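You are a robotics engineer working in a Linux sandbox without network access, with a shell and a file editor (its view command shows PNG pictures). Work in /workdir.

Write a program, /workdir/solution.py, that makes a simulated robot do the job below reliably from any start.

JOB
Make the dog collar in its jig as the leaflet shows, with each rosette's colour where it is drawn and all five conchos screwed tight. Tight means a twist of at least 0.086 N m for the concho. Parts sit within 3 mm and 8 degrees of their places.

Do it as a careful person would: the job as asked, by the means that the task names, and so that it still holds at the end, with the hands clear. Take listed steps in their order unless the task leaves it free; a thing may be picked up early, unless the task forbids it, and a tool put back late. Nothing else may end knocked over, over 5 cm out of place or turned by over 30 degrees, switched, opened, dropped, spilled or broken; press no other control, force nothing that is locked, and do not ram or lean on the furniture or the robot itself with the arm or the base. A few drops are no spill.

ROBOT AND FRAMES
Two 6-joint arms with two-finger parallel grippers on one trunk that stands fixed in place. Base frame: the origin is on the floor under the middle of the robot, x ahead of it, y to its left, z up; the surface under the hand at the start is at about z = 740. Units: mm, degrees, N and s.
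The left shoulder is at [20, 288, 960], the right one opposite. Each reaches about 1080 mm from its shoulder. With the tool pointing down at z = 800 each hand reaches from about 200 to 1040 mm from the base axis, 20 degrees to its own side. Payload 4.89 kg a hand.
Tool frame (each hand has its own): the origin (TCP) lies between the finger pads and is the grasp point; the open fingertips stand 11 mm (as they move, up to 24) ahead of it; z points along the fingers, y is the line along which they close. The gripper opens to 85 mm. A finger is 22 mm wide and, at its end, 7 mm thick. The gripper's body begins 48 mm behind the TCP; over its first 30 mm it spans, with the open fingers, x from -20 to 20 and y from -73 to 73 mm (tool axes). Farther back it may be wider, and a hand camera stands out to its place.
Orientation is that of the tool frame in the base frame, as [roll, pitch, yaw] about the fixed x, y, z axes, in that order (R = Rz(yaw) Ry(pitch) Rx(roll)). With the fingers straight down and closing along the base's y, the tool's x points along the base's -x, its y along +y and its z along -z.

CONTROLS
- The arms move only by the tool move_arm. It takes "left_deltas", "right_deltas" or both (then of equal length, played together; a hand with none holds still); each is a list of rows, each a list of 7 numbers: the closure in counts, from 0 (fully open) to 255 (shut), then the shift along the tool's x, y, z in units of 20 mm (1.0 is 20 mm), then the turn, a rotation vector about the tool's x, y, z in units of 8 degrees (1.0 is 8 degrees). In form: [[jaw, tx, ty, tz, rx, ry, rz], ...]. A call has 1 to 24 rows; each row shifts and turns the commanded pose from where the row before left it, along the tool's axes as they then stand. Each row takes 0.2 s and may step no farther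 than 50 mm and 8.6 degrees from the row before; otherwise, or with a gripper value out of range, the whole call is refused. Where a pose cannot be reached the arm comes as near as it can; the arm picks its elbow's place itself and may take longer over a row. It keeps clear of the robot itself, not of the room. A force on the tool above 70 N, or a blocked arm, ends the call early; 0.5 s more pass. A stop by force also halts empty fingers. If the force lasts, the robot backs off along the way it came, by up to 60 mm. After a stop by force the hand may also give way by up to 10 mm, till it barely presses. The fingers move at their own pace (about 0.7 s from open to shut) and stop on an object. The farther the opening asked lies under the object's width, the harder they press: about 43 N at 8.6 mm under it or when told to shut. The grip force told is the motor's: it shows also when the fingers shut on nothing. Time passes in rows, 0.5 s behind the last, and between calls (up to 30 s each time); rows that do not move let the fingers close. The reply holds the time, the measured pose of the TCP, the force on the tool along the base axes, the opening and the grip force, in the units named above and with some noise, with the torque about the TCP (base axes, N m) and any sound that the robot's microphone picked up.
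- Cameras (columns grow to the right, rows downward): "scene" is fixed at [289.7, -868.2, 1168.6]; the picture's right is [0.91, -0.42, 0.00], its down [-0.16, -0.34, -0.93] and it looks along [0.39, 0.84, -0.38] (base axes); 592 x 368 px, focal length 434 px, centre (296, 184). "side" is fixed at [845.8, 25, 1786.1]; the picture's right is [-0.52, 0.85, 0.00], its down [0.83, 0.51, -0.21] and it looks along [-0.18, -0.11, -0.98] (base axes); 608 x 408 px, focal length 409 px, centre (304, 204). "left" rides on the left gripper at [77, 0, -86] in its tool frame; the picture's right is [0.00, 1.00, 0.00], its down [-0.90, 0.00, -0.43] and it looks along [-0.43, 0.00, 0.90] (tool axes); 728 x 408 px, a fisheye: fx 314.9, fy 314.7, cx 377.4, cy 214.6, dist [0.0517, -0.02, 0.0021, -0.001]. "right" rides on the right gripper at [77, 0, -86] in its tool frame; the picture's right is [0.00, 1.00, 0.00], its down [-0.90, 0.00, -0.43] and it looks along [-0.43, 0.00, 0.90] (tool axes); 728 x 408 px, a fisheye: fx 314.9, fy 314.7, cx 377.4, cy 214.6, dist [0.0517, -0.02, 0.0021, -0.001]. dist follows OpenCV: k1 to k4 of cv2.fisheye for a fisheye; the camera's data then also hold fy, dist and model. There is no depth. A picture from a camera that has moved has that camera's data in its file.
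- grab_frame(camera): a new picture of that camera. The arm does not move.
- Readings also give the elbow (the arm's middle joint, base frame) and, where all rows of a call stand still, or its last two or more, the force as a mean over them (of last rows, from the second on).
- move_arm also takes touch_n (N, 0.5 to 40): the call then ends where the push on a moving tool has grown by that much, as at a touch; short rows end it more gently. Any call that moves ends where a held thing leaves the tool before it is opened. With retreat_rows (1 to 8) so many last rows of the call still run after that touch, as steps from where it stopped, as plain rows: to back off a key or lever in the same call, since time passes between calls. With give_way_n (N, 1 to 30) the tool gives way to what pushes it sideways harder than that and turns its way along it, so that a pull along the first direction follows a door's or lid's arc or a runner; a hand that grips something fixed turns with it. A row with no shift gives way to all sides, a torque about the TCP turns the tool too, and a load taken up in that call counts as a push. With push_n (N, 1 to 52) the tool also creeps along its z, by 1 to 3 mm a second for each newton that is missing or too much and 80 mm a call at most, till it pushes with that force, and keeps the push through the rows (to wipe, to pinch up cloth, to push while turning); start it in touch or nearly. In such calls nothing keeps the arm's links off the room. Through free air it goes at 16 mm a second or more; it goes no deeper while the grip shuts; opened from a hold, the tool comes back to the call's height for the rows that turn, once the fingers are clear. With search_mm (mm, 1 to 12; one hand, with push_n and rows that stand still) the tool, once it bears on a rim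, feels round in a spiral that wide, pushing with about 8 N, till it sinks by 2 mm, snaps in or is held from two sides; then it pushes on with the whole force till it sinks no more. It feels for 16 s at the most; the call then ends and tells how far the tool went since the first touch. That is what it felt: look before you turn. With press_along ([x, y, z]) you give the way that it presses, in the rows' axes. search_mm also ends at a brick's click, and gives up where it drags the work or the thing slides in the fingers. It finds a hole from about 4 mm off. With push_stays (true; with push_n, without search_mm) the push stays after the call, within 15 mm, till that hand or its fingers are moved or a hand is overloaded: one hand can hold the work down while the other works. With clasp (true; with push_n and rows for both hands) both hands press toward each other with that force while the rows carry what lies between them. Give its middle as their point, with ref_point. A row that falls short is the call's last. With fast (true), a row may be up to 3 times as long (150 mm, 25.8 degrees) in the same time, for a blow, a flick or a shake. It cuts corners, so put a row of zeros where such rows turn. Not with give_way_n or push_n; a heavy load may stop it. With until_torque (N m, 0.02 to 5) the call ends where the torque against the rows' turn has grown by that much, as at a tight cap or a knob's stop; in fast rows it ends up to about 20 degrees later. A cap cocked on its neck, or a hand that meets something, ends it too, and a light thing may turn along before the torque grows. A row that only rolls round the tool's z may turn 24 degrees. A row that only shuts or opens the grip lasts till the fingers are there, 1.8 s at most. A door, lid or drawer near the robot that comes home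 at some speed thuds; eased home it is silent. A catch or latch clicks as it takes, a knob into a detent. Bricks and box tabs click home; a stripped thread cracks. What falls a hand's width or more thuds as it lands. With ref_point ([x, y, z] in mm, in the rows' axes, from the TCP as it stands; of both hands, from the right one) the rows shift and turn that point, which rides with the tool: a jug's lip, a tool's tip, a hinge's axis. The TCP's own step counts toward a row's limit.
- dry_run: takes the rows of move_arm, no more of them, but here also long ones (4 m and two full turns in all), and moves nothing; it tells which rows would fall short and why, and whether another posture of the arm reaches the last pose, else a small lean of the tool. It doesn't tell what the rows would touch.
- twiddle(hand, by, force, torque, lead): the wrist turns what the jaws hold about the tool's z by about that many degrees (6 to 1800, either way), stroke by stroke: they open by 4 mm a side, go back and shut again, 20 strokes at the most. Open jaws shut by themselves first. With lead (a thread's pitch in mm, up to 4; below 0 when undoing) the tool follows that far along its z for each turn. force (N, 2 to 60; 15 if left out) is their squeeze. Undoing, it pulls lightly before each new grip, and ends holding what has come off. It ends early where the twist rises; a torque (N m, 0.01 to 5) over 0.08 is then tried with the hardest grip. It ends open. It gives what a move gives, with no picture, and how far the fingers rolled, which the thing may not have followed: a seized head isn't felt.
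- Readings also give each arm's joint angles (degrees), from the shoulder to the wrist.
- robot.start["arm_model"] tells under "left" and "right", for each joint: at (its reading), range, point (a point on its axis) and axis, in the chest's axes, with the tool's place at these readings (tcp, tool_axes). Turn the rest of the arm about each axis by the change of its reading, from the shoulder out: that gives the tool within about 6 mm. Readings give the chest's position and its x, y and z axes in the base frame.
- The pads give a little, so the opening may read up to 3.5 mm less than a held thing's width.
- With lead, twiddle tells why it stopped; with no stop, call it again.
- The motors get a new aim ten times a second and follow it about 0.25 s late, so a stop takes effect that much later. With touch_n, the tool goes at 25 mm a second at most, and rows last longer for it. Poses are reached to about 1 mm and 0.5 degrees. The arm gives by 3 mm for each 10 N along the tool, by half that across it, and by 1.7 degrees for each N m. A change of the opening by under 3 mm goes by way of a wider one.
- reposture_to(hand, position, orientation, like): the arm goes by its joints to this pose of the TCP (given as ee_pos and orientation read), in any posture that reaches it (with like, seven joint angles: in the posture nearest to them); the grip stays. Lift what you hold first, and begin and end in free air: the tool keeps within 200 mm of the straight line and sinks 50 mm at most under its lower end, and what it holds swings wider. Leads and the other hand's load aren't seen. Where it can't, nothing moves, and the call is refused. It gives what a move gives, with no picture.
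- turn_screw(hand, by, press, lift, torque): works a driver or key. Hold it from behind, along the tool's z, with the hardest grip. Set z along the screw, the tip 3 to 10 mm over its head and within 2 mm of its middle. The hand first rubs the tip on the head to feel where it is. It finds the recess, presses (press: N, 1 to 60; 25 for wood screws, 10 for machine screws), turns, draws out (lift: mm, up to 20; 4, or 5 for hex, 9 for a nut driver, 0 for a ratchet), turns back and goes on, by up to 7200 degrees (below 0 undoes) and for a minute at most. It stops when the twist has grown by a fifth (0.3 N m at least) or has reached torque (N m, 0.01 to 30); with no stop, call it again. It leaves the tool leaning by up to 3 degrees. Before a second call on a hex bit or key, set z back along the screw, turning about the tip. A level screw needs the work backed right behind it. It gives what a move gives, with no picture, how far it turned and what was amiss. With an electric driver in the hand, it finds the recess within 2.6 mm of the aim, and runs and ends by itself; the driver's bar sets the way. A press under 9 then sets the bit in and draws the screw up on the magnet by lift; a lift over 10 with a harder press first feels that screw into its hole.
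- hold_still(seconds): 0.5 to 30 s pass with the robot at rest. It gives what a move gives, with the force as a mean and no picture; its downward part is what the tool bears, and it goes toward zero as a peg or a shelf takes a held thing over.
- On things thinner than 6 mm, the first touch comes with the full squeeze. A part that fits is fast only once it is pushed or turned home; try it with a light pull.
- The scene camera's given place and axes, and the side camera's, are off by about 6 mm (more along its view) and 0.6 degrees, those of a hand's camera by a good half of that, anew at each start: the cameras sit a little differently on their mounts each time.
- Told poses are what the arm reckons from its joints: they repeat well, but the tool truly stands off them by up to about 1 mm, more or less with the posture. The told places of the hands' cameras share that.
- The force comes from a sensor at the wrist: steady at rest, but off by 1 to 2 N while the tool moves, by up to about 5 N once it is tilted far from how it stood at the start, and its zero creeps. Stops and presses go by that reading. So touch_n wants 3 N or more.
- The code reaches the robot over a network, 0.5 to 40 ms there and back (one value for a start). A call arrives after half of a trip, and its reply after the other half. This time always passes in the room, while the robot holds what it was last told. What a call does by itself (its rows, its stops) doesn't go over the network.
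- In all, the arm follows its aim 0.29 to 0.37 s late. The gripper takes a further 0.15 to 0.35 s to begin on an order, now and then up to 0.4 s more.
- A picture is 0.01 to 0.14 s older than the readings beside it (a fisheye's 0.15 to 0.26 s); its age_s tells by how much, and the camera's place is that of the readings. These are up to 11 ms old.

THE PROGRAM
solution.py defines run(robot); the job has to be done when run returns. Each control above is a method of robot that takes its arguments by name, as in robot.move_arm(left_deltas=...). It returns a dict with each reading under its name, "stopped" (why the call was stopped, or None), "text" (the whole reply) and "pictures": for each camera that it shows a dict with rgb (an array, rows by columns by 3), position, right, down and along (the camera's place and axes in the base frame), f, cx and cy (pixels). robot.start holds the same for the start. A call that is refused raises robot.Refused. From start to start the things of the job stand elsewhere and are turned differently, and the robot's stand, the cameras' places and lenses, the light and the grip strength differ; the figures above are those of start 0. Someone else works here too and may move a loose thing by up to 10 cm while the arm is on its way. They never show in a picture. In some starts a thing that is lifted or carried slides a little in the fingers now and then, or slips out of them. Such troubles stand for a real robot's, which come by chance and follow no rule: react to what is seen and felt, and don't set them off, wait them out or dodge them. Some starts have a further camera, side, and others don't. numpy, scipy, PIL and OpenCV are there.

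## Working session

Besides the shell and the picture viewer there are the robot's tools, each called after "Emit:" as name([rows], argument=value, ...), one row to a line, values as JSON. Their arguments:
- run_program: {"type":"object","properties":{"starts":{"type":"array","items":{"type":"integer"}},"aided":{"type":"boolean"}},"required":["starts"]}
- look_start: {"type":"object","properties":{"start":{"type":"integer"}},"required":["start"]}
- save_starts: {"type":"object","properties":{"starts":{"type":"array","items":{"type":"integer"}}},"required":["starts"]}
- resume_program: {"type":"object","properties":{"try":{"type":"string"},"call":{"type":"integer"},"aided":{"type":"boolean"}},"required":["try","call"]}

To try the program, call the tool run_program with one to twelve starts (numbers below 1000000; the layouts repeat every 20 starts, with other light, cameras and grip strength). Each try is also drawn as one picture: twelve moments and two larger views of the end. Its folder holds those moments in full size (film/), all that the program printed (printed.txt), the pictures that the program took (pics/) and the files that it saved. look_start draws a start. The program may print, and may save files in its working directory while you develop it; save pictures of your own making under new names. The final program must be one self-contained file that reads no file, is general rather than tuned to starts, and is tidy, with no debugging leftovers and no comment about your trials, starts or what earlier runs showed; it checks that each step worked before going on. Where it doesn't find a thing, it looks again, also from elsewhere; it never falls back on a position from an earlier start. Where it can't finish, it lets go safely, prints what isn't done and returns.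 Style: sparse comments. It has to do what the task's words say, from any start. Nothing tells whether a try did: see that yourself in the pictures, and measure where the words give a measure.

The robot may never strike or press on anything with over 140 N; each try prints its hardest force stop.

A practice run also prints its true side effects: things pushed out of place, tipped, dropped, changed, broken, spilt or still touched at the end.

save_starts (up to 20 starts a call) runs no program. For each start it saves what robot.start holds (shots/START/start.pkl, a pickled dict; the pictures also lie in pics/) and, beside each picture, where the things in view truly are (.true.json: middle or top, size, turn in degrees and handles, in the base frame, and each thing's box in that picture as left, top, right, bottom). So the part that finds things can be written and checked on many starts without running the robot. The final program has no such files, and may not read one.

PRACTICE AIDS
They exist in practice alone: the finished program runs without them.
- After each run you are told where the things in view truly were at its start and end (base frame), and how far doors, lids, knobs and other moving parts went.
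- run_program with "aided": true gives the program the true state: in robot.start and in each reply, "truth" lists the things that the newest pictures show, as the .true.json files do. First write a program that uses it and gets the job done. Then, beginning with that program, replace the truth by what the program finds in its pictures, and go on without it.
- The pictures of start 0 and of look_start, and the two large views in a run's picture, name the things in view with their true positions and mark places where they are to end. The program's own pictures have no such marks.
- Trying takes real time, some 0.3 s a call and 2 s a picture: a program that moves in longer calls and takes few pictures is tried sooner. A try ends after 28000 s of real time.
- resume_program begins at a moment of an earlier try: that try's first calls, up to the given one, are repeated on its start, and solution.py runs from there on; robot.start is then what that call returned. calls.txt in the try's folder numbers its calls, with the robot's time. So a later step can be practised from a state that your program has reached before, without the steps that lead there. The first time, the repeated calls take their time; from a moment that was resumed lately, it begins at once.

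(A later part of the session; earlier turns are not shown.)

View /workdir/runs/013_start22/film.png

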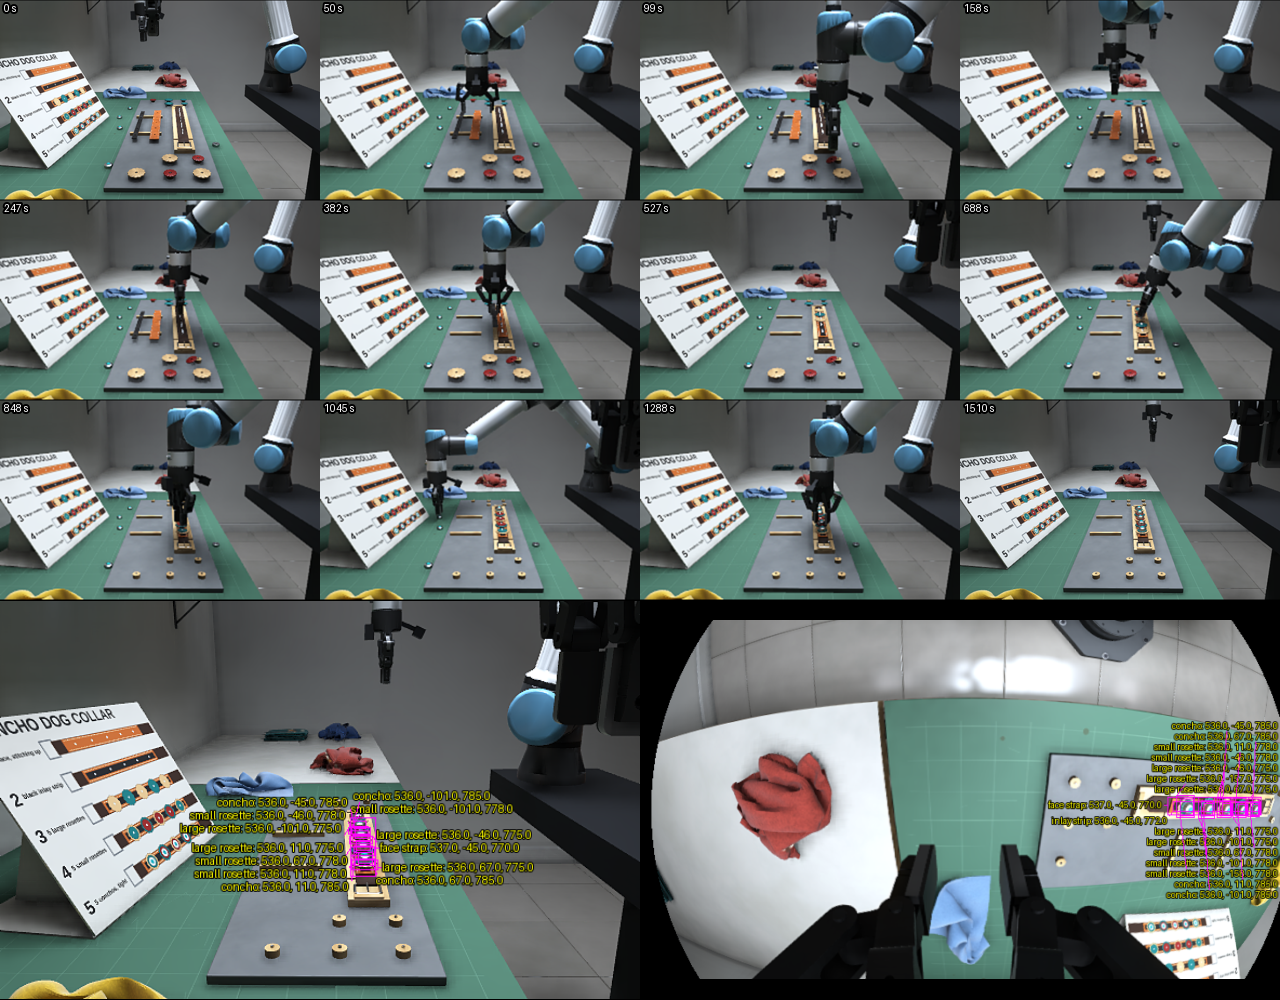

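```bash
cd /workdir && grep -v "lower\|settle" runs/013_start22/log.txt | cut -c1-200 | awk '$1<300' | sed 's/\[V/V/; s/\] ->/ ->/' | head -70
```

```text
   0.0 > measure [. left 0]
   7.3 find_bar V0 [ 0. 60. 16.] 150 . 36 400 0.25 -> P([-4.0, -74.0, 16.0] h-0.00 t0.0)
  11.7 find_bar V1 [ -4. -74.  16.] 60 . 36 400 0.25 -> P([-4.0, 174.0, 16.0] h-0.00 t0.0)
  15.6 find_post_row V2 -> [ -0.5 -44.   33.2]
  32.2 find_bar V3 [110.   0.  13.] 100 . 28.00 290.00 0.06 -> P([84.0, -172.0, 13.0] h-0.00 t0.0)
  32.2 fit_strip V3 face strap P([84.0, -172.0, 13.0] h-0.00 t0.0) -> P([84.29, -177.13, 15.17] h-0.26 t0.0)
  58.8 mount [0.79, -28.49, -109.36, -0.02, 0.46, -0.22] P([530.5, 130.0, 751.5] h-0.00 t0.0)
  62.7 find_post V10 [   0.  -112.    33.2] 6 -> None
  65.4 find_post V11 [   0.  -112.    33.2] 6 -> None
  68.9 find_post V12 [  0.  112.   33.2] 6 -> None
  71.6 find_post V13 [  0.  112.   33.2] 6 -> None
  71.6 PRINT measuring with the left hand: the posts were not seen
  73.2 > measure [. left 1]
  76.7 find_bar V14 [ 0. 60. 16.] 150 . 36 400 0.25 -> P([0.0, -70.0, 16.0] h-0.00 t0.0)
  80.9 find_bar V15 [  0. -70.  16.] 60 . 36 400 0.25 -> P([0.0, 180.0, 16.0] h-0.00 t0.0)
  84.8 find_post_row V16 -> [-14.  -13.   33.2]
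 101.8 find_bar V17 [110.   0.  13.] 100 . 28.00 290.00 0.06 -> P([96.95, -219.84, 13.0] h-6.00 t0.0)
 101.8 fit_strip V17 face strap P([96.95, -219.84, 13.0] h-6.00 t0.0) -> None
 104.9 find_bar V18 [110.   0.  13.] 100 . 28.00 290.00 0.06 -> None
 108.4 find_bar V19 [-10.   0.  13.] 100 . 28.00 290.00 0.06 -> None
 111.9 find_bar V20 [ 70. 120.  13.] 100 . 28.00 290.00 0.06 -> None
 115.9 find_bar V21 [  70. -120.   13.] 100 . 28.00 290.00 0.06 -> P([104.0, -208.0, 13.0] h-0.00 t0.0)
 115.9 fit_strip V21 face strap P([104.0, -208.0, 13.0] h-0.00 t0.0) -> None
 119.5 find_bar V22 [180.   0.  13.] 100 . 28.00 290.00 0.06 -> None
 123.8 find_bar V23 [-90.   0.  13.] 100 . 28.00 290.00 0.06 -> None
 123.8 PRINT measuring with the left hand: the face strap was not found
 125.9 > measure [. left 2]
 129.3 find_bar V24 [ 0. 60. 16.] 150 . 36 400 0.25 -> P([0.0, -70.0, 16.0] h-0.00 t0.0)
 133.6 find_bar V25 [  0. -70.  16.] 60 . 36 400 0.25 -> P([0.0, 180.0, 16.0] h-0.00 t0.0)
 137.5 find_post_row V26 -> [  1.  -47.   33.2]
 153.6 find_bar V27 [110.   0.  13.] 100 . 28.00 290.00 0.06 -> P([84.0, -172.0, 13.0] h-0.00 t0.0)
 153.6 fit_strip V27 face strap P([84.0, -172.0, 13.0] h-0.00 t0.0) -> P([84.47, -177.33, 13.95] h0.13 t0.0)
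 180.1 mount [1.27, -28.94, -109.58, -0.13, 0.31, -0.15] P([536.0, 133.0, 751.6] h-0.00 t0.0)
 183.9 find_post V34 [   0.  -112.    33.2] 6 -> None
 186.6 find_post V35 [   0.  -112.    33.2] 6 -> None
 190.1 find_post V36 [  0.  112.   33.2] 6 -> None
 192.8 find_post V37 [  0.  112.   33.2] 6 -> None
 192.8 PRINT measuring with the left hand: the posts were not seen
 194.4 > measure [. left 3]
 197.9 find_bar V38 [ 0. 60. 16.] 150 . 36 400 0.25 -> P([0.0, -70.0, 16.0] h-0.00 t0.0)
 202.1 find_bar V39 [  0. -70.  16.] 60 . 36 400 0.25 -> P([0.0, -48.0, 16.0] h-0.00 t0.0)
 205.2 find_post_row V40 -> [ 0.   3.5 33.2]
 222.1 find_bar V41 [110.   0.  13.] 100 . 28.00 290.00 0.06 -> P([86.0, 0.0, 13.0] h-0.00 t0.0)
 222.1 fit_strip V41 face strap P([86.0, 0.0, 13.0] h-0.00 t0.0) -> P([84.99, -0.88, 12.84] h-0.01 t0.0)
 247.7 mount [0.85, -28.73, -109.65, -0.03, 0.43, -0.16] P([535.0, -44.5, 751.6] h-0.00 t0.0)
 251.6 find_post V48 [   0.  -112.    33.2] 6 -> [   0.2 -112.4   33.2]
 255.1 find_post V49 [  0.  112.   33.2] 6 -> [  0.3 111.7  33.2]
 255.1 measure_posts [left 0 -> P([0.25, -0.35, 0.0] h-0.03 t0.0)
 255.1 measure [. left 3 -> None
 255.1 > measure [. right 0]
 278.0 find_bar V50 [110.   0.  13.] 100 . 28.00 290.00 0.06 -> P([86.0, -4.0, 13.0] h-0.00 t0.0)
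 278.0 fit_strip V50 face strap P([86.0, -4.0, 13.0] h-0.00 t0.0) -> P([86.85, -2.61, 13.78] h-0.01 t0.0)
```

```bash
cd /workdir && cat > lv.sh <<'E'
#!/bin/bash
# run from to [grep-pattern]
awk -v a=$2 -v b=$3 '$1>=a && $1<=b' runs/$1/log.txt | grep -E "${4:-.}" | sed -E 's/\[V/V/; s/\] ->/ ->/; s/  +/ /g; s/ h-?0.00 t0.0//g; s/ rosette//g; s/(\.[0-9])[0-9]/\1/g' | cut -c1-${5:-190}
E
chmod +x lv.sh; ./lv.sh 013_start22 278 470;  ./lv.sh 013_start22 470 900 "fit_ros|add_ros.*->|closed|SEARCH|TEXT"
```

```text
 278.0 find_bar V50 [110. 0. 13.] 100 . 28.0 290.0 0.0 -> P([86.0, -4.0, 13.0])
 278.0 fit_strip V50 face strap P([86.0, -4.0, 13.0]) -> P([86.8, -2.6, 13.7] h-0.0 t0.0)
 303.8 mount [1.6, -34.1, -109.4, 0.3, 0.1, -0.0] P([535.2, -44.8, 751.4] h-0.0 t0.0)
 307.7 find_post V57 [ 0. -112. 33.2] 6 -> [ -0.3 -112.1 33.2]
 311.2 find_post V58 [ 0. 112. 33.2] 6 -> [ 0. 111.8 33.2]
 311.2 measure_posts [right 0 -> P([-0.1, -0.1, 0.0] h-0.0 t0.0)
 311.2 measure [. right 0 -> None
 311.2 > add_strip [. face strap 0]
 322.5 find_post V59 [ 0. -112. 33.2] 6 -> [ 0.1 -112.1 33.2]
 326.0 find_post V60 [ 0. 112. 33.2] 6 -> [ -0.7 112.1 33.2]
 326.0 measure_posts [left -90 -> P([-0.3, 0.0, 0.0] h0.2 t0.0)
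 330.7 find_bar V61 [110. 0. 13.] 100 . 28.0 290.0 0.0 -> P([86.0, 0.0, 13.0])
 330.7 fit_strip V61 face strap P([86.0, 0.0, 13.0]) -> P([84.7, -0.3, 12.8] h0.0 t0.0)
 330.7 strip_in_place [face strap P([84.7, -0.3, 12.8] h0.0 t0.0) P([-0.3, 0.0, 0.0] h0.2 t0.0) -> False
 338.3 lower True 31.2 P([84.8, -0.1, 32.0] h-89.8 t0.1) 38.1
 340.5 closed 28.0
 340.5 pick_up [left face strap P([84.7, -0.3, 10.0] h0.0 t0.0) -89.9 -> P([-0.2, -0.0, 22.0] h-89.9 t0.1)
 343.1 fit_held_strip V62 P([21.9, -0.6, 48.2] h0.1 t0.1) -> P([21.9, -0.2, 48.1] h0.1 t0.1)
 346.9 settle [0. 0.1 0.4] -0.0
 350.2 lower True 41.8 P([0.1, -0.3, 42.3] h-89.8 t0.2) 28.0
 351.4 thread [left P([0.0, 0.0, 22.0] h-90.0 t0.0) P([-0.3, 0.0, 0.0] h0.2 t0.0) 13.4 4 -> True
 357.0 find_bar V63 [-10. 0. 13.] 100 . 28.0 290.0 0.0 -> P([2.0, -6.0, 13.0])
 357.0 fit_strip V63 face strap P([2.0, -6.0, 13.0]) -> P([0.1, -0.4, 19.1] h0.0 t0.0)
 357.0 strip_in_place [face strap P([0.1, -0.4, 19.1] h0.0 t0.0) P([-0.3, 0.0, 0.0] h0.2 t0.0) -> True
 357.0 add_strip [. face strap 0 -> None
 357.0 > add_strip [. inlay strip 0]
 362.2 find_post V64 [ 0. -112. 33.2] 6 -> [ -0.2 -112.1 33.2]
 365.7 find_post V65 [ 0. 112. 33.2] 6 -> [ -0.5 111.7 33.2]
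 365.7 measure_posts [left -90 -> P([-0.3, -0.2, 0.0] h0.0 t0.0)
 370.4 find_bar V66 [110. 0. 13.] 100 . 15.0 276.0 0.0 -> P([142.0, -2.0, 13.0])
 370.4 fit_strip V66 inlay strip P([142.0, -2.0, 13.0]) -> P([144.2, 0.2, 10.9] h-0.0 t0.0)
 370.4 strip_in_place [inlay strip P([144.2, 0.2, 10.9] h-0.0 t0.0) P([-0.3, -0.2, 0.0] h0.0 t0.0) -> False
 377.6 lower True 31.8 P([144.6, 0.0, 32.3] h-90.1 t0.2) 25.2
 379.8 closed 14.7
 379.8 pick_up [left inlay strip P([144.2, 0.2, 10.0] h-0.0 t0.0) -90.0 -> P([0.3, -0.0, 22.3] h-90.1 t0.2)
 382.8 fit_held_strip V67 P([22.1, -0.1, 46.5] h-0.1 t0.5) -> P([22.1, -0.2, 46.4] h-0.1 t0.5)
 388.7 settle [-0. 0.2 0.1] 0.0
 391.3 lower True 45.6 P([-0.3, -0.5, 46.0] h-89.8 t0.1) 14.7
 392.5 thread [left P([0.1, -0.0, 22.3] h-90.0 t0.0) P([-0.3, -0.2, 0.0] h0.0 t0.0) 9.9 4 -> True
 398.2 find_bar V68 [-10. 0. 13.] 100 . 15.0 276.0 0.0 -> P([0.0, -4.0, 13.0])
 398.2 fit_strip V68 inlay strip P([0.0, -4.0, 13.0]) -> P([-0.5, -0.1, 20.3] h0.2 t0.0)
 398.2 strip_in_place [inlay strip P([-0.5, -0.1, 20.3] h0.2 t0.0) P([-0.3, -0.2, 0.0] h0.0 t0.0) -> True
 398.2 add_strip [. inlay strip 0 -> None
 398.2 > add_rosette [. large cream -112.0 0]
 409.8 leads [L([-14.0, 260.0] 1.0 [small red]) L([38.0, 329.0] 1.0 [small red]) L([114.0, -330.0] 1.0 [small red]) L([-31.0, -330.0] 1.0 [small teal]) L([-31.0, -260.0] 1.0 [small teal]) L(
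 421.3 fit_rosette [V71 V72] large cream P([-31.4, 328.4, 10.0]) -> P([-30.9, 329.8, 11.6] h0.0 t0.6)
 425.7 lower True 29.5 P([-30.1, 329.5, 29.8] h-14.9 t0.1) 50.4
 428.7 closed 38.5
 428.7 pick_up [left large P([-30.9, 329.8, 9.0] h0.0 t0.0) -14.9 0 -> P([0.4, -0.0, 20.6] h-15.0 t0.1)
 433.4 find_post V73 [ 0. -112. 33.2] 4.5 -> [ 0.1 -112.1 33.2]
 433.4 fit_rosette [V73] large cream P([75.0, -131.3, 50.6] h0.0 t0.1) 3.0 -> P([74.9, -131.5, 50.5] h0.1 t0.2)
 441.2 settle [ 0.1 -0. 0.5] -0.1
 443.6 lower True 45.2 P([0.7, -112.0, 46.0] h-15.2 t0.1) 38.5
 444.8 thread [left P([0.4, -0.1, 20.6] h-15.0 t0.1) P([0.1, -112.1, 33.2]) 8.7 2.5 -> True
 448.5 find_post V74 [ 0. -112. 33.2] 5 -> [ 0.2 -111.8 33.2]
 448.5_on_post V74 large cream [0 -112.0] -> True
 448.5 add_rosette [. large cream -112.0 0 -> None
 448.5 > add_rosette [. large teal -56.0 0]
 462.3 fit_rosette [V75 V76] large teal P([37.6, -330.3, 10.0]) -> P([40.3, -329.9, 11.0] h0.1 t1.1)
 466.7 lower True 29.5 P([40.8, -330.1, 29.4] h-14.9 t0.1) 50.0
 469.5 closed 38.5
 469.5 pick_up [right large P([40.3, -329.9, 9.0] h0.1 t0.0) -14.8 0 -> P([0.4, 0.0, 20.5] h-15.0 t0.1)
 472.9 fit_rosette [V77] large teal P([74.7, -76.3, 49.5] h0.1 t0.0) 3.0 -> P([74.9, -76.3, 49.5] h0.2 t1.1)
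 484.6 add_rosette [. large teal -56.0 0 -> None
 497.8 fit_rosette [V79 V80] large cream P([37.5, 258.4, 10.0]) -> P([39.1, 259.9, 11.4] h0.1 t1.3)
 504.6 closed 38.5
 508.4 fit_rosette [V81] large cream P([74.5, -20.3, 51.3] h0.0 t0.0) 3.0 -> P([74.6, -20.6, 51.1] h0.2 t0.4)
 521.5 add_rosette [. large cream 0.0 0 -> None
 535.2 fit_rosette [V83 V84] large teal P([37.6, -260.3, 10.0]) -> P([40.2, -259.8, 11.1] h0.2 t0.5)
 542.4 closed 38.5
 546.3 fit_rosette [V85] large teal P([74.1, 36.6, 50.6] h-0.1 t0.2) 3.0 -> P([74.1, 36.6, 50.6] h-0.2 t0.5)
 561.6 add_rosette [. large teal 56.0 0 -> None
 575.2 fit_rosette [V87 V88] large cream P([109.5, 330.4, 10.0]) -> P([113.9, 329.8, 11.5] h0.0 t1.3)
 581.8 closed 38.5
 585.4 fit_rosette [V89] large cream P([75.4, 91.7, 50.5] h0.1 t0.1) 3.0 -> P([75.5, 91.7, 50.5] h0.5 t1.3)
 596.4 add_rosette [. large cream 112.0 0 -> None
 608.9 fit_rosette [V91 V92] small teal P([-31.3, -330.3, 10.0]) -> P([-29.7, -330.0, 10.1] h0.4 t0.5)
 615.5 closed 28.7
 618.9 fit_rosette [V93] small teal P([75.5, -131.7, 49.1] h-0.1 t0.2) 3.0 -> P([75.6, -131.7, 49.0] h0.0 t0.3)
 629.3 add_rosette [. small teal -112.0 0 -> None
 636.9 fit_rosette [V95 V96] small red P([113.6, -330.3, 10.0]) -> P([115.0, -329.7, 11.1] h-0.3 t1.7)
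 643.5 closed 28.7
 647.3 fit_rosette [V97] small red P([73.0, -36.3, 48.7] h0.1 t0.2) 3.0 -> P([73.3, -36.4, 48.6] h0.6 t1.3)
 657.6 add_rosette [. small red -56.0 0 -> None
 670.4 fit_rosette [V99 V100] small red P([-14.4, 260.4, 10.0]) -> P([-13.8, 260.4, 6.5] h4.1 t23.3)
 677.0 closed 28.0
 680.8 fit_rosette [V101] small red P([74.9, -20.1, 49.2] h0.1 t0.2) 3.0 -> P([75.3, -19.9, 46.8] h0.9 t20.6)
 696.2 add_rosette [. small red 0.0 0 -> None
 704.3 fit_rosette [V103 V104] small red P([37.5, 329.4, 10.0]) -> P([39.2, 329.8, 10.9] h-0.1 t2.3)
 710.9 closed 28.7
 714.5 fit_rosette [V105] small red P([73.5, 75.2, 48.6] h-0.1 t0.1) 3.0 -> P([73.5, 75.1, 48.5] h-1.3 t1.4)
 725.3 add_rosette [. small red 56.0 0 -> None
 738.8 fit_rosette [V107 V108] small teal P([-31.3, -260.3, 10.0]) -> P([-30.0, -260.0, 10.7] h0.1 t0.9)
 745.4 closed 28.7
 749.6 fit_rosette [V109] small teal P([73.6, 92.2, 48.1] h-0.2 t0.0) 3.0 -> P([74.1, 92.0, 47.5] h1.8 t1.1)
 762.5 add_rosette [. small teal 112.0 0 -> None
```

```bash
cd /workdir && ls && cat src/p1.py
```

```text
base.py
body.py
build.sh
cal1.py
cam.py
chk.py
ed.py
final.py
lg.py
lv.sh
m1.py
montage.py
pics
runs
shots
solution.py
src
st.py
start0
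t1.py
t2.py
t3.py
t4.py
t5.py
t6.py
t7.py
t8.py
th.py
v
"""Assemble the concho dog collar in its jig, with the two hand cameras and touch.

Places are in mm in the bench frame, which each arm measures for itself: the origin is on
the board under the middle post, x points away from the robot, y runs along the posts.
"""
import math
from collections import namedtuple
from contextlib import suppress

import cv2
import numpy as np
from scipy.optimize import least_squares
from scipy.spatial.transform import Rotation as Rot

UP = np.array([0.0, 0.0, 1.0])
LEVEL = Rot.identity()
TABLE, AHEAD = 740.0, 535.0
CAMERA_ARM = 77.0
CLEAR_Z = 75.0

# The board, the jig and the parts.
BOARD_X, BOARD_Y, MAT_Z = (-70.0, 180.0), 370.0, -12.0
JIG_X, JIG_Y, JIG_Z = 28.0, 215.0, 16.0
POSTS, POST_TOP = (-112.0, -56.0, 0.0, 56.0, 112.0), 33.2
PEG_Z, REST_Z, HOLE_Z = 9.0, 10.0, 13.0
STONE_Z, RIM_Z, THREAD_Z = 8.6, 3.0, 30.4
STROKE, SEATING_TURN, TIGHT = 115.0, 800.0, 0.086
HUES = {"cream": -56, "teal": 181, "red": -4, "orange": -40, "green": 207}

# seat: the underside's height in the collar; grip: the fingertips' height over the underside.
Part = namedtuple("Part", "name width thick seat grip length", defaults=[None])
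FACE = Part("face strap", 28.0, 3.5, 15.8, -2.5, 290.0)
INLAY = Part("inlay strip", 15.0, 2.0, 19.3, -2.5, 276.0)
LARGE = Part("large rosette", 40.0, 3.5, 21.3, -2.0)
SMALL = Part("small rosette", 30.0, 3.0, 24.8, -2.0)
CONCHO = Part("concho", 22.0, 9.5, 27.8, 1.5)

# The leaflet's colours, post by post.
PATTERN = {LARGE: ("cream", "teal", "cream", "teal", "cream"),
           SMALL: ("teal", "red", "red", "red", "teal")}

# Where a camera looks down from to survey its half of the bench.
PEG_STATIONS = ((-35, 295),)
NEAR_STATIONS = ((-92, 90), (-92, 330), (118, 330), (118, 90))
FAR_STATIONS = ((-170, 160), (-170, 430), (10, 430), (150, 430), (150, 190), (10, 190), (10, 20))

Spot = namedtuple("Spot", "at width contrast spread")
Lead = namedtuple("Lead", "at score kind")


class Pose(namedtuple("Pose", "at turn")):
    def __mul__(self, other):
        return Pose(self.at + self.turn.apply(other.at), self.turn * other.turn)

    def inv(self):
        return Pose(-self.turn.inv().apply(self.at), self.turn.inv())

    def along(self, x=0.0, y=0.0, z=0.0):
        return Pose(self.at + self.turn.apply([x, y, z]), self.turn)


class Trouble(Exception):
    """A step did not work out."""


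def about(axis, degrees):
    return Rot.from_euler(axis, degrees, degrees=True)


def down(yaw=0.0, lean=0.0):
    """Fingers down. At yaw 0 the camera is on the robot's side; a positive lean lowers it."""
    return about("z", yaw) * about("y", 180.0 - lean)


def heading(turn):
    x, y, _ = turn.apply([0, 1, 0])
    return math.degrees(math.atan2(-x, y))


def tilt(turn):
    return math.degrees(math.acos(np.clip(turn.apply(UP)[2], -1, 1)))


def wrap(angle, period):
    return (angle + period / 2) % period - period / 2


def apart(a, b):
    return math.hypot(a[0] - b[0], a[1] - b[1])


def raised(point, z):
    return np.array([point[0], point[1], z], float)


def fingertip(opening):
    """How far the fingertips stand ahead of the TCP."""
    return 24.0 + 57.15 * (math.sqrt(1 - (opening / 114.3 - 0.1028) ** 2) - 0.9947)


def on_board(points, margin=0.0):
    x, y = points[..., 0], points[..., 1]
    return (x > BOARD_X[0] - margin) & (x < BOARD_X[1] + margin) & (abs(y) < BOARD_Y + margin)


def on_jig(points, margin=0.0):
    return (abs(points[..., 0]) < JIG_X + margin) & (abs(points[..., 1]) < JIG_Y + margin)


def ground(point):
    return JIG_Z if on_jig(point) else 0.0 if on_board(point) else MAT_Z


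def span(half, step):
    return np.arange(-round(half / step), round(half / step) + 1) * step


def circle(count):
    angles = np.arange(count) * 2 * np.pi / count
    return np.column_stack([np.cos(angles), np.sin(angles), np.zeros(count)])


# ---------------------------------------------------------------- pictures

def camera_axes(picture):
    return Rot.from_matrix(np.column_stack([picture[k] for k in ("right", "down", "along")]))


class Patch:
    """What a view shows at a grid of points: log lightness and, as a complex number, colour."""

    def __init__(self, view, points):
        self.points = points
        pixels = view.pixels(points).astype(np.float32)
        rgb = cv2.remap(view.rgb, pixels, None, cv2.INTER_CUBIC).clip(0, 255)
        logs = np.log(rgb + 10)
        self.light = logs.mean(-1)
        self.chroma = logs[..., 0] - logs[..., 1] + 1j * (logs[..., 2] - logs[..., 1]) - view.grey
        framed = ((pixels > 2) & (pixels < np.array(view.rgb.shape[1::-1]) - 3)).all(-1)
        lit = np.linalg.norm((pixels - view.middle) / view.focal, axis=-1) < 1.13
        self.seen = framed & lit & ~view.hidden(points)

    def tint(self, colour):
        turned = self.chroma * np.exp(-1j * math.radians(HUES[colour]))
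        return (turned.real - 2 * abs(turned.imag)).clip(0).astype(np.float32)

    def shows(self, colour):
        return (self.tint(colour) > 0.12) | ((self.light > 5.42) & (colour == "cream"))

    def paint(self, colour):
        """Tint on a linear scale, where blur does not shift an edge."""
        return self.tint(colour) * np.exp(self.light)

    def layers(self):
        shine = np.exp(self.light)
        return [shine, shine * self.chroma.real, shine * self.chroma.imag]

    def blackness(self):
        return (-self.light - abs(self.chroma)).astype(np.float32)


class View:
    """A fisheye picture together with the pose of the hand that took it."""

    def __init__(self, picture, arm):
        self.rgb = cv2.GaussianBlur(picture["rgb"].astype(np.float32), (0, 0), 0.6)
        self.focal = np.array([picture["f"], picture["fy"]])
        self.middle = np.array([picture["cx"], picture["cy"]])
        self.dist = [*picture["dist"][::-1], 1.0]
        self.tool, self.opening = arm.pose, arm.opening
        self.told = Pose(arm.pose.at, arm.bench.turn.inv() * camera_axes(picture))
        self.place(arm.mount)
        self.grey = arm.grey
        board = self.plan([np.mean(BOARD_X), 0, 0], (120, 360), 6)
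        bare = board.seen & ~on_jig(board.points, 15) & (abs(board.chroma) < 0.3)
        if bare.sum() > 50:
            self.grey += complex(np.median(board.chroma.real[bare]), np.median(board.chroma.imag[bare]))

    def place(self, mount):
        """Set the camera by its offset from the TCP and the error of its told axes."""
        self.eye, turn = self.told * Pose(mount[:3], Rot.from_rotvec(mount[3:], degrees=True))
        self.axes = turn.as_matrix()

    def pixels(self, points):
        local = (points - self.eye) @ self.axes
        radial = np.hypot(local[..., 0], local[..., 1]) + 1e-9
        angle = np.arctan2(radial, local[..., 2]).clip(0, 1.7)
        scale = angle * np.polyval(self.dist, angle ** 2) / radial
        return local[..., :2] * scale[..., None] * self.focal + self.middle

    def hidden(self, points):
        """Whether the gripper stands between the camera and the points."""
        axes = self.tool.turn.as_matrix()
        eye = (self.eye - self.tool.at) @ axes
        rays = (points - self.eye) @ axes
        hidden = np.zeros(points.shape[:-1], bool)
        for face in (12.0, -12.0):
            share = (face - eye[0]) / np.minimum(rays[..., 0], -1e-6)
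            y, z = abs(eye[1] + share * rays[..., 1]), eye[2] + share * rays[..., 2]
            beside = y - self.opening / 2
            finger = (beside > -0.5) & (z < fingertip(self.opening) + 3) & ((beside < 22) | (z < -15))
            hidden |= (share < 1) & (finger | (z < -45))
        return hidden

    def plan(self, centre, half, step, turn=LEVEL):
        """A rectified patch round a point; rows run along x, columns along y."""
        half_x, half_y = np.broadcast_to(half, 2)
        ex, ey, _ = turn.as_matrix().T
        return Patch(self, centre + span(half_x, step)[:, None, None] * ex
                     + span(half_y, step)[:, None] * ey)

    def onto(self, points, centre, normal=UP):
        """Slide points along their lines of sight onto a plane."""
        rays = points - self.eye
        return self.eye + rays * (((centre - self.eye) @ normal) / (rays @ normal))[..., None]


def ring_mean(image, step, inner, outer, sector=None):
    x, y = np.meshgrid(span(outer, step), span(outer, step))
    kernel = (np.hypot(x, y) >= inner) & (np.hypot(x, y) <= outer)
    if sector is not None:
        kernel &= abs(wrap(np.degrees(np.arctan2(y, x)) - sector, 360)) <= 22.5
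    kernel = kernel.astype(np.float32) / kernel.sum()
    return cv2.filter2D(image.astype(np.float32), -1, kernel, borderType=cv2.BORDER_REPLICATE)


def peak(patch, score, allowed=True):
    index = np.unravel_index(np.where(allowed, score, -np.inf).argmax(), score.shape)
    return patch.points[index], float(score[index])


def peaks(patch, score, least, gap):
    found = []
    score = np.where(patch.seen, score, -np.inf)
    while score.max() > least:
        found.append(peak(patch, score))
        score[np.linalg.norm(patch.points - found[-1][0], axis=-1) < gap] = -np.inf
    return found


def find_spot(view, guess, radius, layers, search, turn=LEVEL):
    """The round patch near a guess that differs most from its surround, or None."""
    step = radius / 12
    patch = view.plan(guess, search + 2 * radius, step, turn)
    image = np.dstack(layers(patch))
    around, squares = (np.atleast_3d(ring_mean(a, step, 1.3 * radius, 1.8 * radius)) for a in (image, image ** 2))
    change = np.atleast_3d(ring_mean(image, step, 0, 0.8 * radius)) - around
    score = np.linalg.norm(change, axis=-1) - 1.5 * np.sqrt((squares - around ** 2).sum(-1).clip(0))
    at, _ = peak(patch, score, np.linalg.norm(patch.points - guess, axis=-1) <= search)
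    for _ in range(3):
        patch = view.plan(at, 2 * radius, step, turn)
        image = np.dstack(layers(patch))
        reach = np.linalg.norm(patch.points - at, axis=-1) / radius
        outside = np.median(image[abs(reach - 1.55) < 0.25], axis=0)
        change = np.median(image[reach < 0.6], axis=0) - outside
        if not change.any() or patch.seen[reach < 1].mean() < 0.9:
            return None
        share = (image - outside) @ change / (change @ change)
        weight = (3 * share - 1).clip(0, 1) * (reach < 1.5)
        at = np.tensordot(weight, patch.points, 2) / weight.sum()
    if (share[abs(reach - 1.65) < 0.2] > 0.6).mean() > 0.1:
        return None
    spread = np.cov(patch.points.reshape(-1, 3).T, aweights=weight.ravel())
    return Spot(at, 2 * step * math.sqrt(weight.sum() / np.pi), change, spread)


def crossing(views, points):
    """The point nearest to the lines of sight through the points."""
    rays = [(p - v.eye) / np.linalg.norm(p - v.eye) for v, p in zip(views, points)]
    across = [np.eye(3) - np.outer(ray, ray) for ray in rays]
    return np.linalg.solve(sum(across), sum(m @ v.eye for m, v in zip(across, views)))


def steepest(profiles, places):
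    """Where each profile falls fastest, and how fast."""
    slopes = -np.gradient(cv2.GaussianBlur(profiles.astype(np.float32), (9, 1), 1.5), axis=1)
    best = slopes.argmax(1)
    return places[best], slopes[np.arange(len(best)), best]


# ---------------------------------------------------------------- strips and posts

def leather(part):
    return (lambda patch: patch.paint("orange") / 120) if part is FACE else Patch.blackness


def find_bar(view, centre, half, feature, width, length, least):
    """The best straight bar of a feature in a level square, or None."""
    step, best = 2.0, (least, None)
    patch = view.plan(centre, half + length / 2, step)
    image, seen = feature(patch), patch.seen.astype(np.float32)
    middle = (len(image) - 1) / 2
    side, piece = round((width / 2 + 5) / step), round(length / 6 / step)
    for yaw in range(-90, 90, 2):
        warp = cv2.getRotationMatrix2D((middle, middle), -yaw, 1)
        turned, clear = (cv2.warpAffine(a, warp, image.shape) for a in (image, seen))
        core, flank = cv2.blur(turned, (1, round(0.3 * width / step) * 2 + 1)), cv2.blur(turned, (3, 3))
        edge = (core - np.maximum(np.roll(flank, side, 0), np.roll(flank, -side, 0))).clip(0, 4 * least)
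        edge[cv2.blur(clear, (3, 2 * side + 1)) < 0.9] = 0
        mean = cv2.blur(edge, (piece, 1))
        pieces = np.sort([np.roll(mean, round(k * piece), 1) for k in np.arange(-2.5, 3)], axis=0)
        score = np.where(pieces[1] > least, cv2.blur(edge, (round(length / 2 / step) * 2 + 1, 3)), 0)
        row, column = np.unravel_index(score.argmax(), score.shape)
        if score[row, column] > best[0]:
            turn = about("z", yaw)
            at = centre + turn.apply([(row - middle) * step, (column - middle) * step, 0])
            best = (score[row, column], Pose(at, turn))
    return best[1]


def fit_strip(view, part, pose):
    """Fit a strip's edges and ends; its apparent length gives its height. None if it is not there."""
    at, turn = pose
    feature = leather(part)
    for reach in (22.0, 5.0):
        patch = view.plan(at, (part.width / 2 + 6, part.length / 2 + reach), 0.25, turn)
        image = feature(patch)
        across, along = span(part.width / 2 + 6, 0.25), span(part.length / 2 + reach, 0.25)
        stations = np.linspace(-0.42, 0.42, 15) * part.length
        profiles = np.array([image[:, abs(along - s) < 5].mean(1) for s in stations])
        outer = across > part.width / 2 - 5
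        plus, fall = steepest(profiles[:, outer], across[outer])
        minus, rise = steepest(profiles[:, ::-1][:, outer], across[outer])
        line = least_squares(lambda p: np.polyval(p, stations) - (plus - minus) / 2, [0, 0],
                             loss="cauchy", f_scale=0.3)
        spine = image[abs(across) < 0.3 * part.width].mean(0)
        outer = along > part.length / 2 - reach
        ends, _ = steepest(np.array([spine[outer], spine[::-1][outer]]), along[outer])
        at = at + turn.apply([line.x[1], (ends[0] - ends[1]) / 2, 0])
        turn = turn * about("z", -math.degrees(line.x[0]))
        at = view.eye + (at - view.eye) * part.length / ends.sum()
    straight = (abs(line.fun) < 0.6) & (abs(plus + minus - part.width) < 2.5) & (np.minimum(fall, rise) > 0.015)
    return Pose(at, turn) if straight.mean() > 0.6 else None


def find_hole(view, guess, search, turn=LEVEL):
    spot = find_spot(view, guess, 2.8, Patch.layers, search, turn)
    round_hole = spot and 4 < spot.width < 7 and np.trace(spot.spread) < 0.15 * spot.width ** 2
    return spot.at if round_hole and np.linalg.norm(spot.contrast) > 6 else None


def fit_held_strip(view, pose):
    """The pose of a strip in the hand, from its holes. The fingers leave it free to slide and pitch."""
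    holes = {y: find_hole(view, pose.along(y=y).at, 14, pose.turn) for y in POSTS}
    holes = {y: at for y, at in holes.items() if at is not None}
    if not holes:
        return None
    seen, layout = np.array(list(holes.values())), np.outer(list(holes), [0, 1, 0])
    trust = (seen - view.eye)[:, 2] ** 2 / ((seen - view.eye) ** 2).sum(1)

    def moved(p):
        return pose * Pose([0, p[0], p[1]], about("x", p[2]))

    def misfit(p, stiffness):
        at, turn = moved(p)
        gaps = (view.onto(seen, at, turn.apply(UP)) - at - turn.apply(layout)) @ turn.apply([0, 1, 0])
        return np.r_[gaps * trust, stiffness * p * [0.1, 1, 1]]

    fit = least_squares(misfit, np.zeros(3), args=(3.0,))
    if abs(fit.fun).max() > 0.7:
        fit = least_squares(misfit, fit.x, args=(0.03,))
    return moved(fit.x) if abs(fit.fun).max() < 1 else None


def post_score(patch, step):
    shine = np.exp(patch.light)
    return (ring_mean(shine, step, 0, 1.7) - ring_mean(shine, step, 2.3, 3.0)) / np.median(shine)


def find_post(view, guess, search=3.5):
    """The bright top of a post that is seen from above, or None."""
    patch = view.plan(guess, search + 3, 0.1)
    at, score = peak(patch, post_score(patch, 0.1), np.linalg.norm(patch.points - guess, axis=-1) <= search)
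    return at if score > 0.1 else None


def find_post_row(view):
    """The middle of the five posts."""
    patch = view.plan(POST_TOP * UP, (14, 180), 0.5)
    score = post_score(patch, 0.5).clip(None, 0.5)
    score = cv2.dilate(score, np.ones((5, 13), np.uint8)) + score
    comb = sum(np.roll(score, round(y / 0.5), 1) for y in POSTS)
    return peak(patch, comb, abs(patch.points[..., 1]) < 50)[0]


# ---------------------------------------------------------------- rosettes

def spot_rosettes(view):
    patch = view.plan(raised(view.eye, REST_Z) + [60, 0, 0], (170, 240), 1.0)
    leads = []
    for part, colours in PATTERN.items():
        for colour in sorted(set(colours)):
            inner, outer, beyond = (ring_mean(patch.shows(colour), 1, a * part.width, b * part.width)
                                    for a, b in ((0.15, 0.3), (0.3, 0.43), (0.6, 0.7)))
            found = peaks(patch, np.minimum(inner, outer) - 1.5 * beyond, 0.4, part.width)
            leads += [Lead(at, score, (part, colour)) for at, score in found if at[0] < BOARD_X[1] + 70]
    return leads


def fit_rosette(views, part, colour, pose, stiffness=0.0):
    """Fit a rosette's scalloped outline; the result has a petal on its x axis. None if it is not there."""
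    spokes, radius = circle(96), 0.474 * part.width
    at, turn = pose
    for reach in (7.0, 3.5, 2.5):
        radii, edges = radius + span(reach, 0.15), []
        for view in views:
            patch = Patch(view, at + turn.apply(spokes)[:, None] * radii[:, None])
            found, _ = steepest(patch.paint(colour), radii)
            beyond, tint = radii - found[:, None], patch.tint(colour)
            inner = (tint * (beyond < -0.5)).sum(1) / (beyond < -0.5).sum(1).clip(1)
            outer = (tint * (beyond > 0.5)).sum(1) / (beyond > 0.5).sum(1).clip(1)
            good = (inner > 0.12) & (outer < 0.6 * inner) & (patch.seen | (abs(beyond) > 1)).all(1)
            edges.append((at + turn.apply(spokes) * found[:, None])[good])
        if min(map(len, edges)) < 25:
            return None

        def moved(p):
            return Pose(pose.at + p[:3], pose.turn * about("xy", p[3:5]))

        def misfit(p):
            centre, axes = moved(p)
            gaps = [stiffness * p[2:3], (0.02 + stiffness / 3) * p[3:5]]
            for view, points in zip(views, edges):
                flat = axes.inv().apply(view.onto(points, centre, axes.apply(UP)) - centre)
                sight = axes.inv().apply(centre - view.eye)
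                angle, reached = np.arctan2(flat[:, 1], flat[:, 0]), np.hypot(flat[:, 0], flat[:, 1])
                wall = 0.2 * part.thick * abs(flat @ sight / reached / sight[2])
                gaps.append(reached - radius - wall - p[5] * np.cos(12 * angle) - p[6] * np.sin(12 * angle))
            return np.concatenate(gaps)

        fit = least_squares(misfit, np.zeros(7), loss="soft_l1", f_scale=0.3)
        at, turn = moved(fit.x)
    if (abs(fit.fun) < 0.8).mean() < 0.7 or math.hypot(*fit.x[5:]) < 0.008 * part.width:
        return None
    return Pose(at, turn * about("z", math.degrees(math.atan2(fit.x[6], fit.x[5])) / 12))


def rosette_on_post(view, part, colour, post):
    rings = circle(24)[:, None] * np.array([0.2, 0.28, 0.36])[:, None] * part.width
    patch = Patch(view, raised(post, part.seat + part.thick) + rings)
    return patch.shows(colour).mean() > 0.85 and find_post(view, raised(post, POST_TOP), 5) is not None


# ---------------------------------------------------------------- conchos

def find_stone(view, guess, search):
    spot = find_spot(view, guess, 4.3, lambda patch: [patch.tint("teal")], search)
    return spot if spot and 3 < spot.width < 11.5 and spot.contrast[0] > 0.1 else None


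def rim_score(patch, step):
    """How well a grey disc of a concho's size stands out at each point."""
    layers = (patch.light, 2 * patch.chroma.real, 2 * patch.chroma.imag)
    gradients = [np.gradient(cv2.GaussianBlur(a.astype(np.float32), (0, 0), 0.5 / step), step) for a in layers]
    sectors = []
    for sector in range(0, 360, 45):
        sin, cos = math.sin(math.radians(sector)), math.cos(math.radians(sector))
        edge = np.sqrt(sum((sin * rows + cos * columns) ** 2 for rows, columns in gradients))
        sectors.append(ring_mean(edge, step, 10.0, 11.5, sector) - ring_mean(edge, step, 14.0, 16.0, sector))
    colourful = ring_mean(abs(patch.chroma), step, 6, 9)
    return np.sort(sectors, axis=0)[1:5].mean(0) * ((0.2 - colourful) / 0.1).clip(0, 1)


def spot_conchos(view):
    """Likely conchos with a score each; those that show their stone score over 1."""
    patch = view.plan(raised(view.eye, 0) + [55, 0, 0], (135, 190), 0.75)
    teal = patch.tint("teal")
    stones = ring_mean(teal, 0.75, 0, 3) - 2 * ring_mean(teal, 0.75, 7, 11)
    found = [(at, 1 + score) for at, score in peaks(patch, stones, 0.08, 15)]
    found += [(at, score) for at, score in peaks(patch, rim_score(patch, 0.75), 0.03, 15)
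              if all(apart(at, stone) > 15 for stone, _ in found)]
    leads = []
    for at, score in found:
        around = Patch(view, at + circle(32)[:, None] * np.array([16.0, 20.0, 24.0])[:, None])
        floor = (around.tint("green") > 0.1) | on_board(around.points, 8)
        if floor.mean() > 0.6 and around.seen.mean() > 0.7:
            leads.append(Lead(view.onto(at, raised(at, ground(at) + STONE_Z)), score, CONCHO))
    return leads


def facing(views, stones):
    """How a concho is turned, from how foreshortened its stone looks in the views."""
    def misfit(turn):
        normal, total = turn.apply(UP), 0.0
        for view, stone in zip(views, stones):
            ray = stone.at - view.eye
            flatten = np.eye(3) - np.outer(ray / ray[2], UP)
            shape = flatten @ (np.eye(3) - 0.93 * np.outer(normal, normal)) @ flatten.T
            gap = np.linalg.norm(shape / np.trace(shape) - stone.spread / np.trace(stone.spread))
            total += math.sqrt(gap + 0.05) + 0.002 * stone.width * normal @ ray / np.linalg.norm(ray)
        return total

    return min((about("yz", (lean, yaw)) for lean in range(0, 91, 10) for yaw in range(-180, 180, 5)), key=misfit)


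def fit_concho(views, guess):
    """A concho's middle and turn, from a view from above and slanting ones. None if there is none."""
    floor = ground(guess)
    patch = views[0].plan(raised(guess, floor + RIM_Z), 28, 0.3)
    rim, score = peak(patch, rim_score(patch, 0.3), np.linalg.norm(patch.points - guess, axis=-1) < 14)
    sights = [(view, stone) for view in views if (stone := find_stone(view, guess, 14))]
    if len(sights) >= 2:
        views, stones = zip(*sights)
        at, turn = crossing(views, [stone.at for stone in stones]), facing(views, stones)
        if tilt(turn) < 25 or (score > 0.06 and apart(at, rim) < 1.5):
            turn = LEVEL
        return Pose(at, turn).along(z=CONCHO.thick / 2 - STONE_Z)
    if score < 0.06:
        return None
    upright = any(apart(view.onto(stone.at, raised(rim, floor + STONE_Z)), rim) < 2.5 for view, stone in sights)
    return Pose(raised(rim, floor + CONCHO.thick / 2), LEVEL if upright else about("x", 180))


def free_grips(view, at, floor, width, yaws, shifts):
    """The (yaw, shift along the tool's x) pairs, those with most room for the fingers first."""
    step, radius = 0.5, width / 2
    patch = view.plan(raised(at, floor + 6), radius + 28, step)
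    outside = np.linalg.norm(patch.points - raised(at, floor + 6), axis=-1) > radius + 2
    coloured = (abs(patch.chroma) > 0.2) & (patch.tint("green") < 0.05)
    things = (coloured | (patch.light > np.median(patch.light) + 0.4)) & outside & patch.seen
    things = cv2.morphologyEx(things.astype(np.uint8), cv2.MORPH_OPEN, np.ones((5, 5), np.uint8)) > 0
    things |= (on_board(patch.points) & (floor < -4)) | (on_jig(patch.points) & (floor < JIG_Z - 4))
    room = step * (cv2.distanceTransform((~things).astype(np.uint8), cv2.DIST_L2, 5).clip(0, 10)
                   - cv2.distanceTransform(things.astype(np.uint8), cv2.DIST_L2, 5).clip(0, 20))
    fingers = np.array([[x, sign * (radius + y), 0] for x in span(11, 2.75) for y in (1, 6, 11) for sign in (-1, 1)])

    def merit(grip):
        cells = down(grip[0]).apply(fingers + [grip[1], 0, 0]) / step + len(room) // 2
        cells = cells.round().astype(int)
        return room[cells[:, 0], cells[:, 1]].min() - 0.35 * abs(grip[1]) - abs(grip[0]) / 100

    return sorted(((yaw, shift) for yaw in yaws for shift in shifts), key=merit, reverse=True)
```

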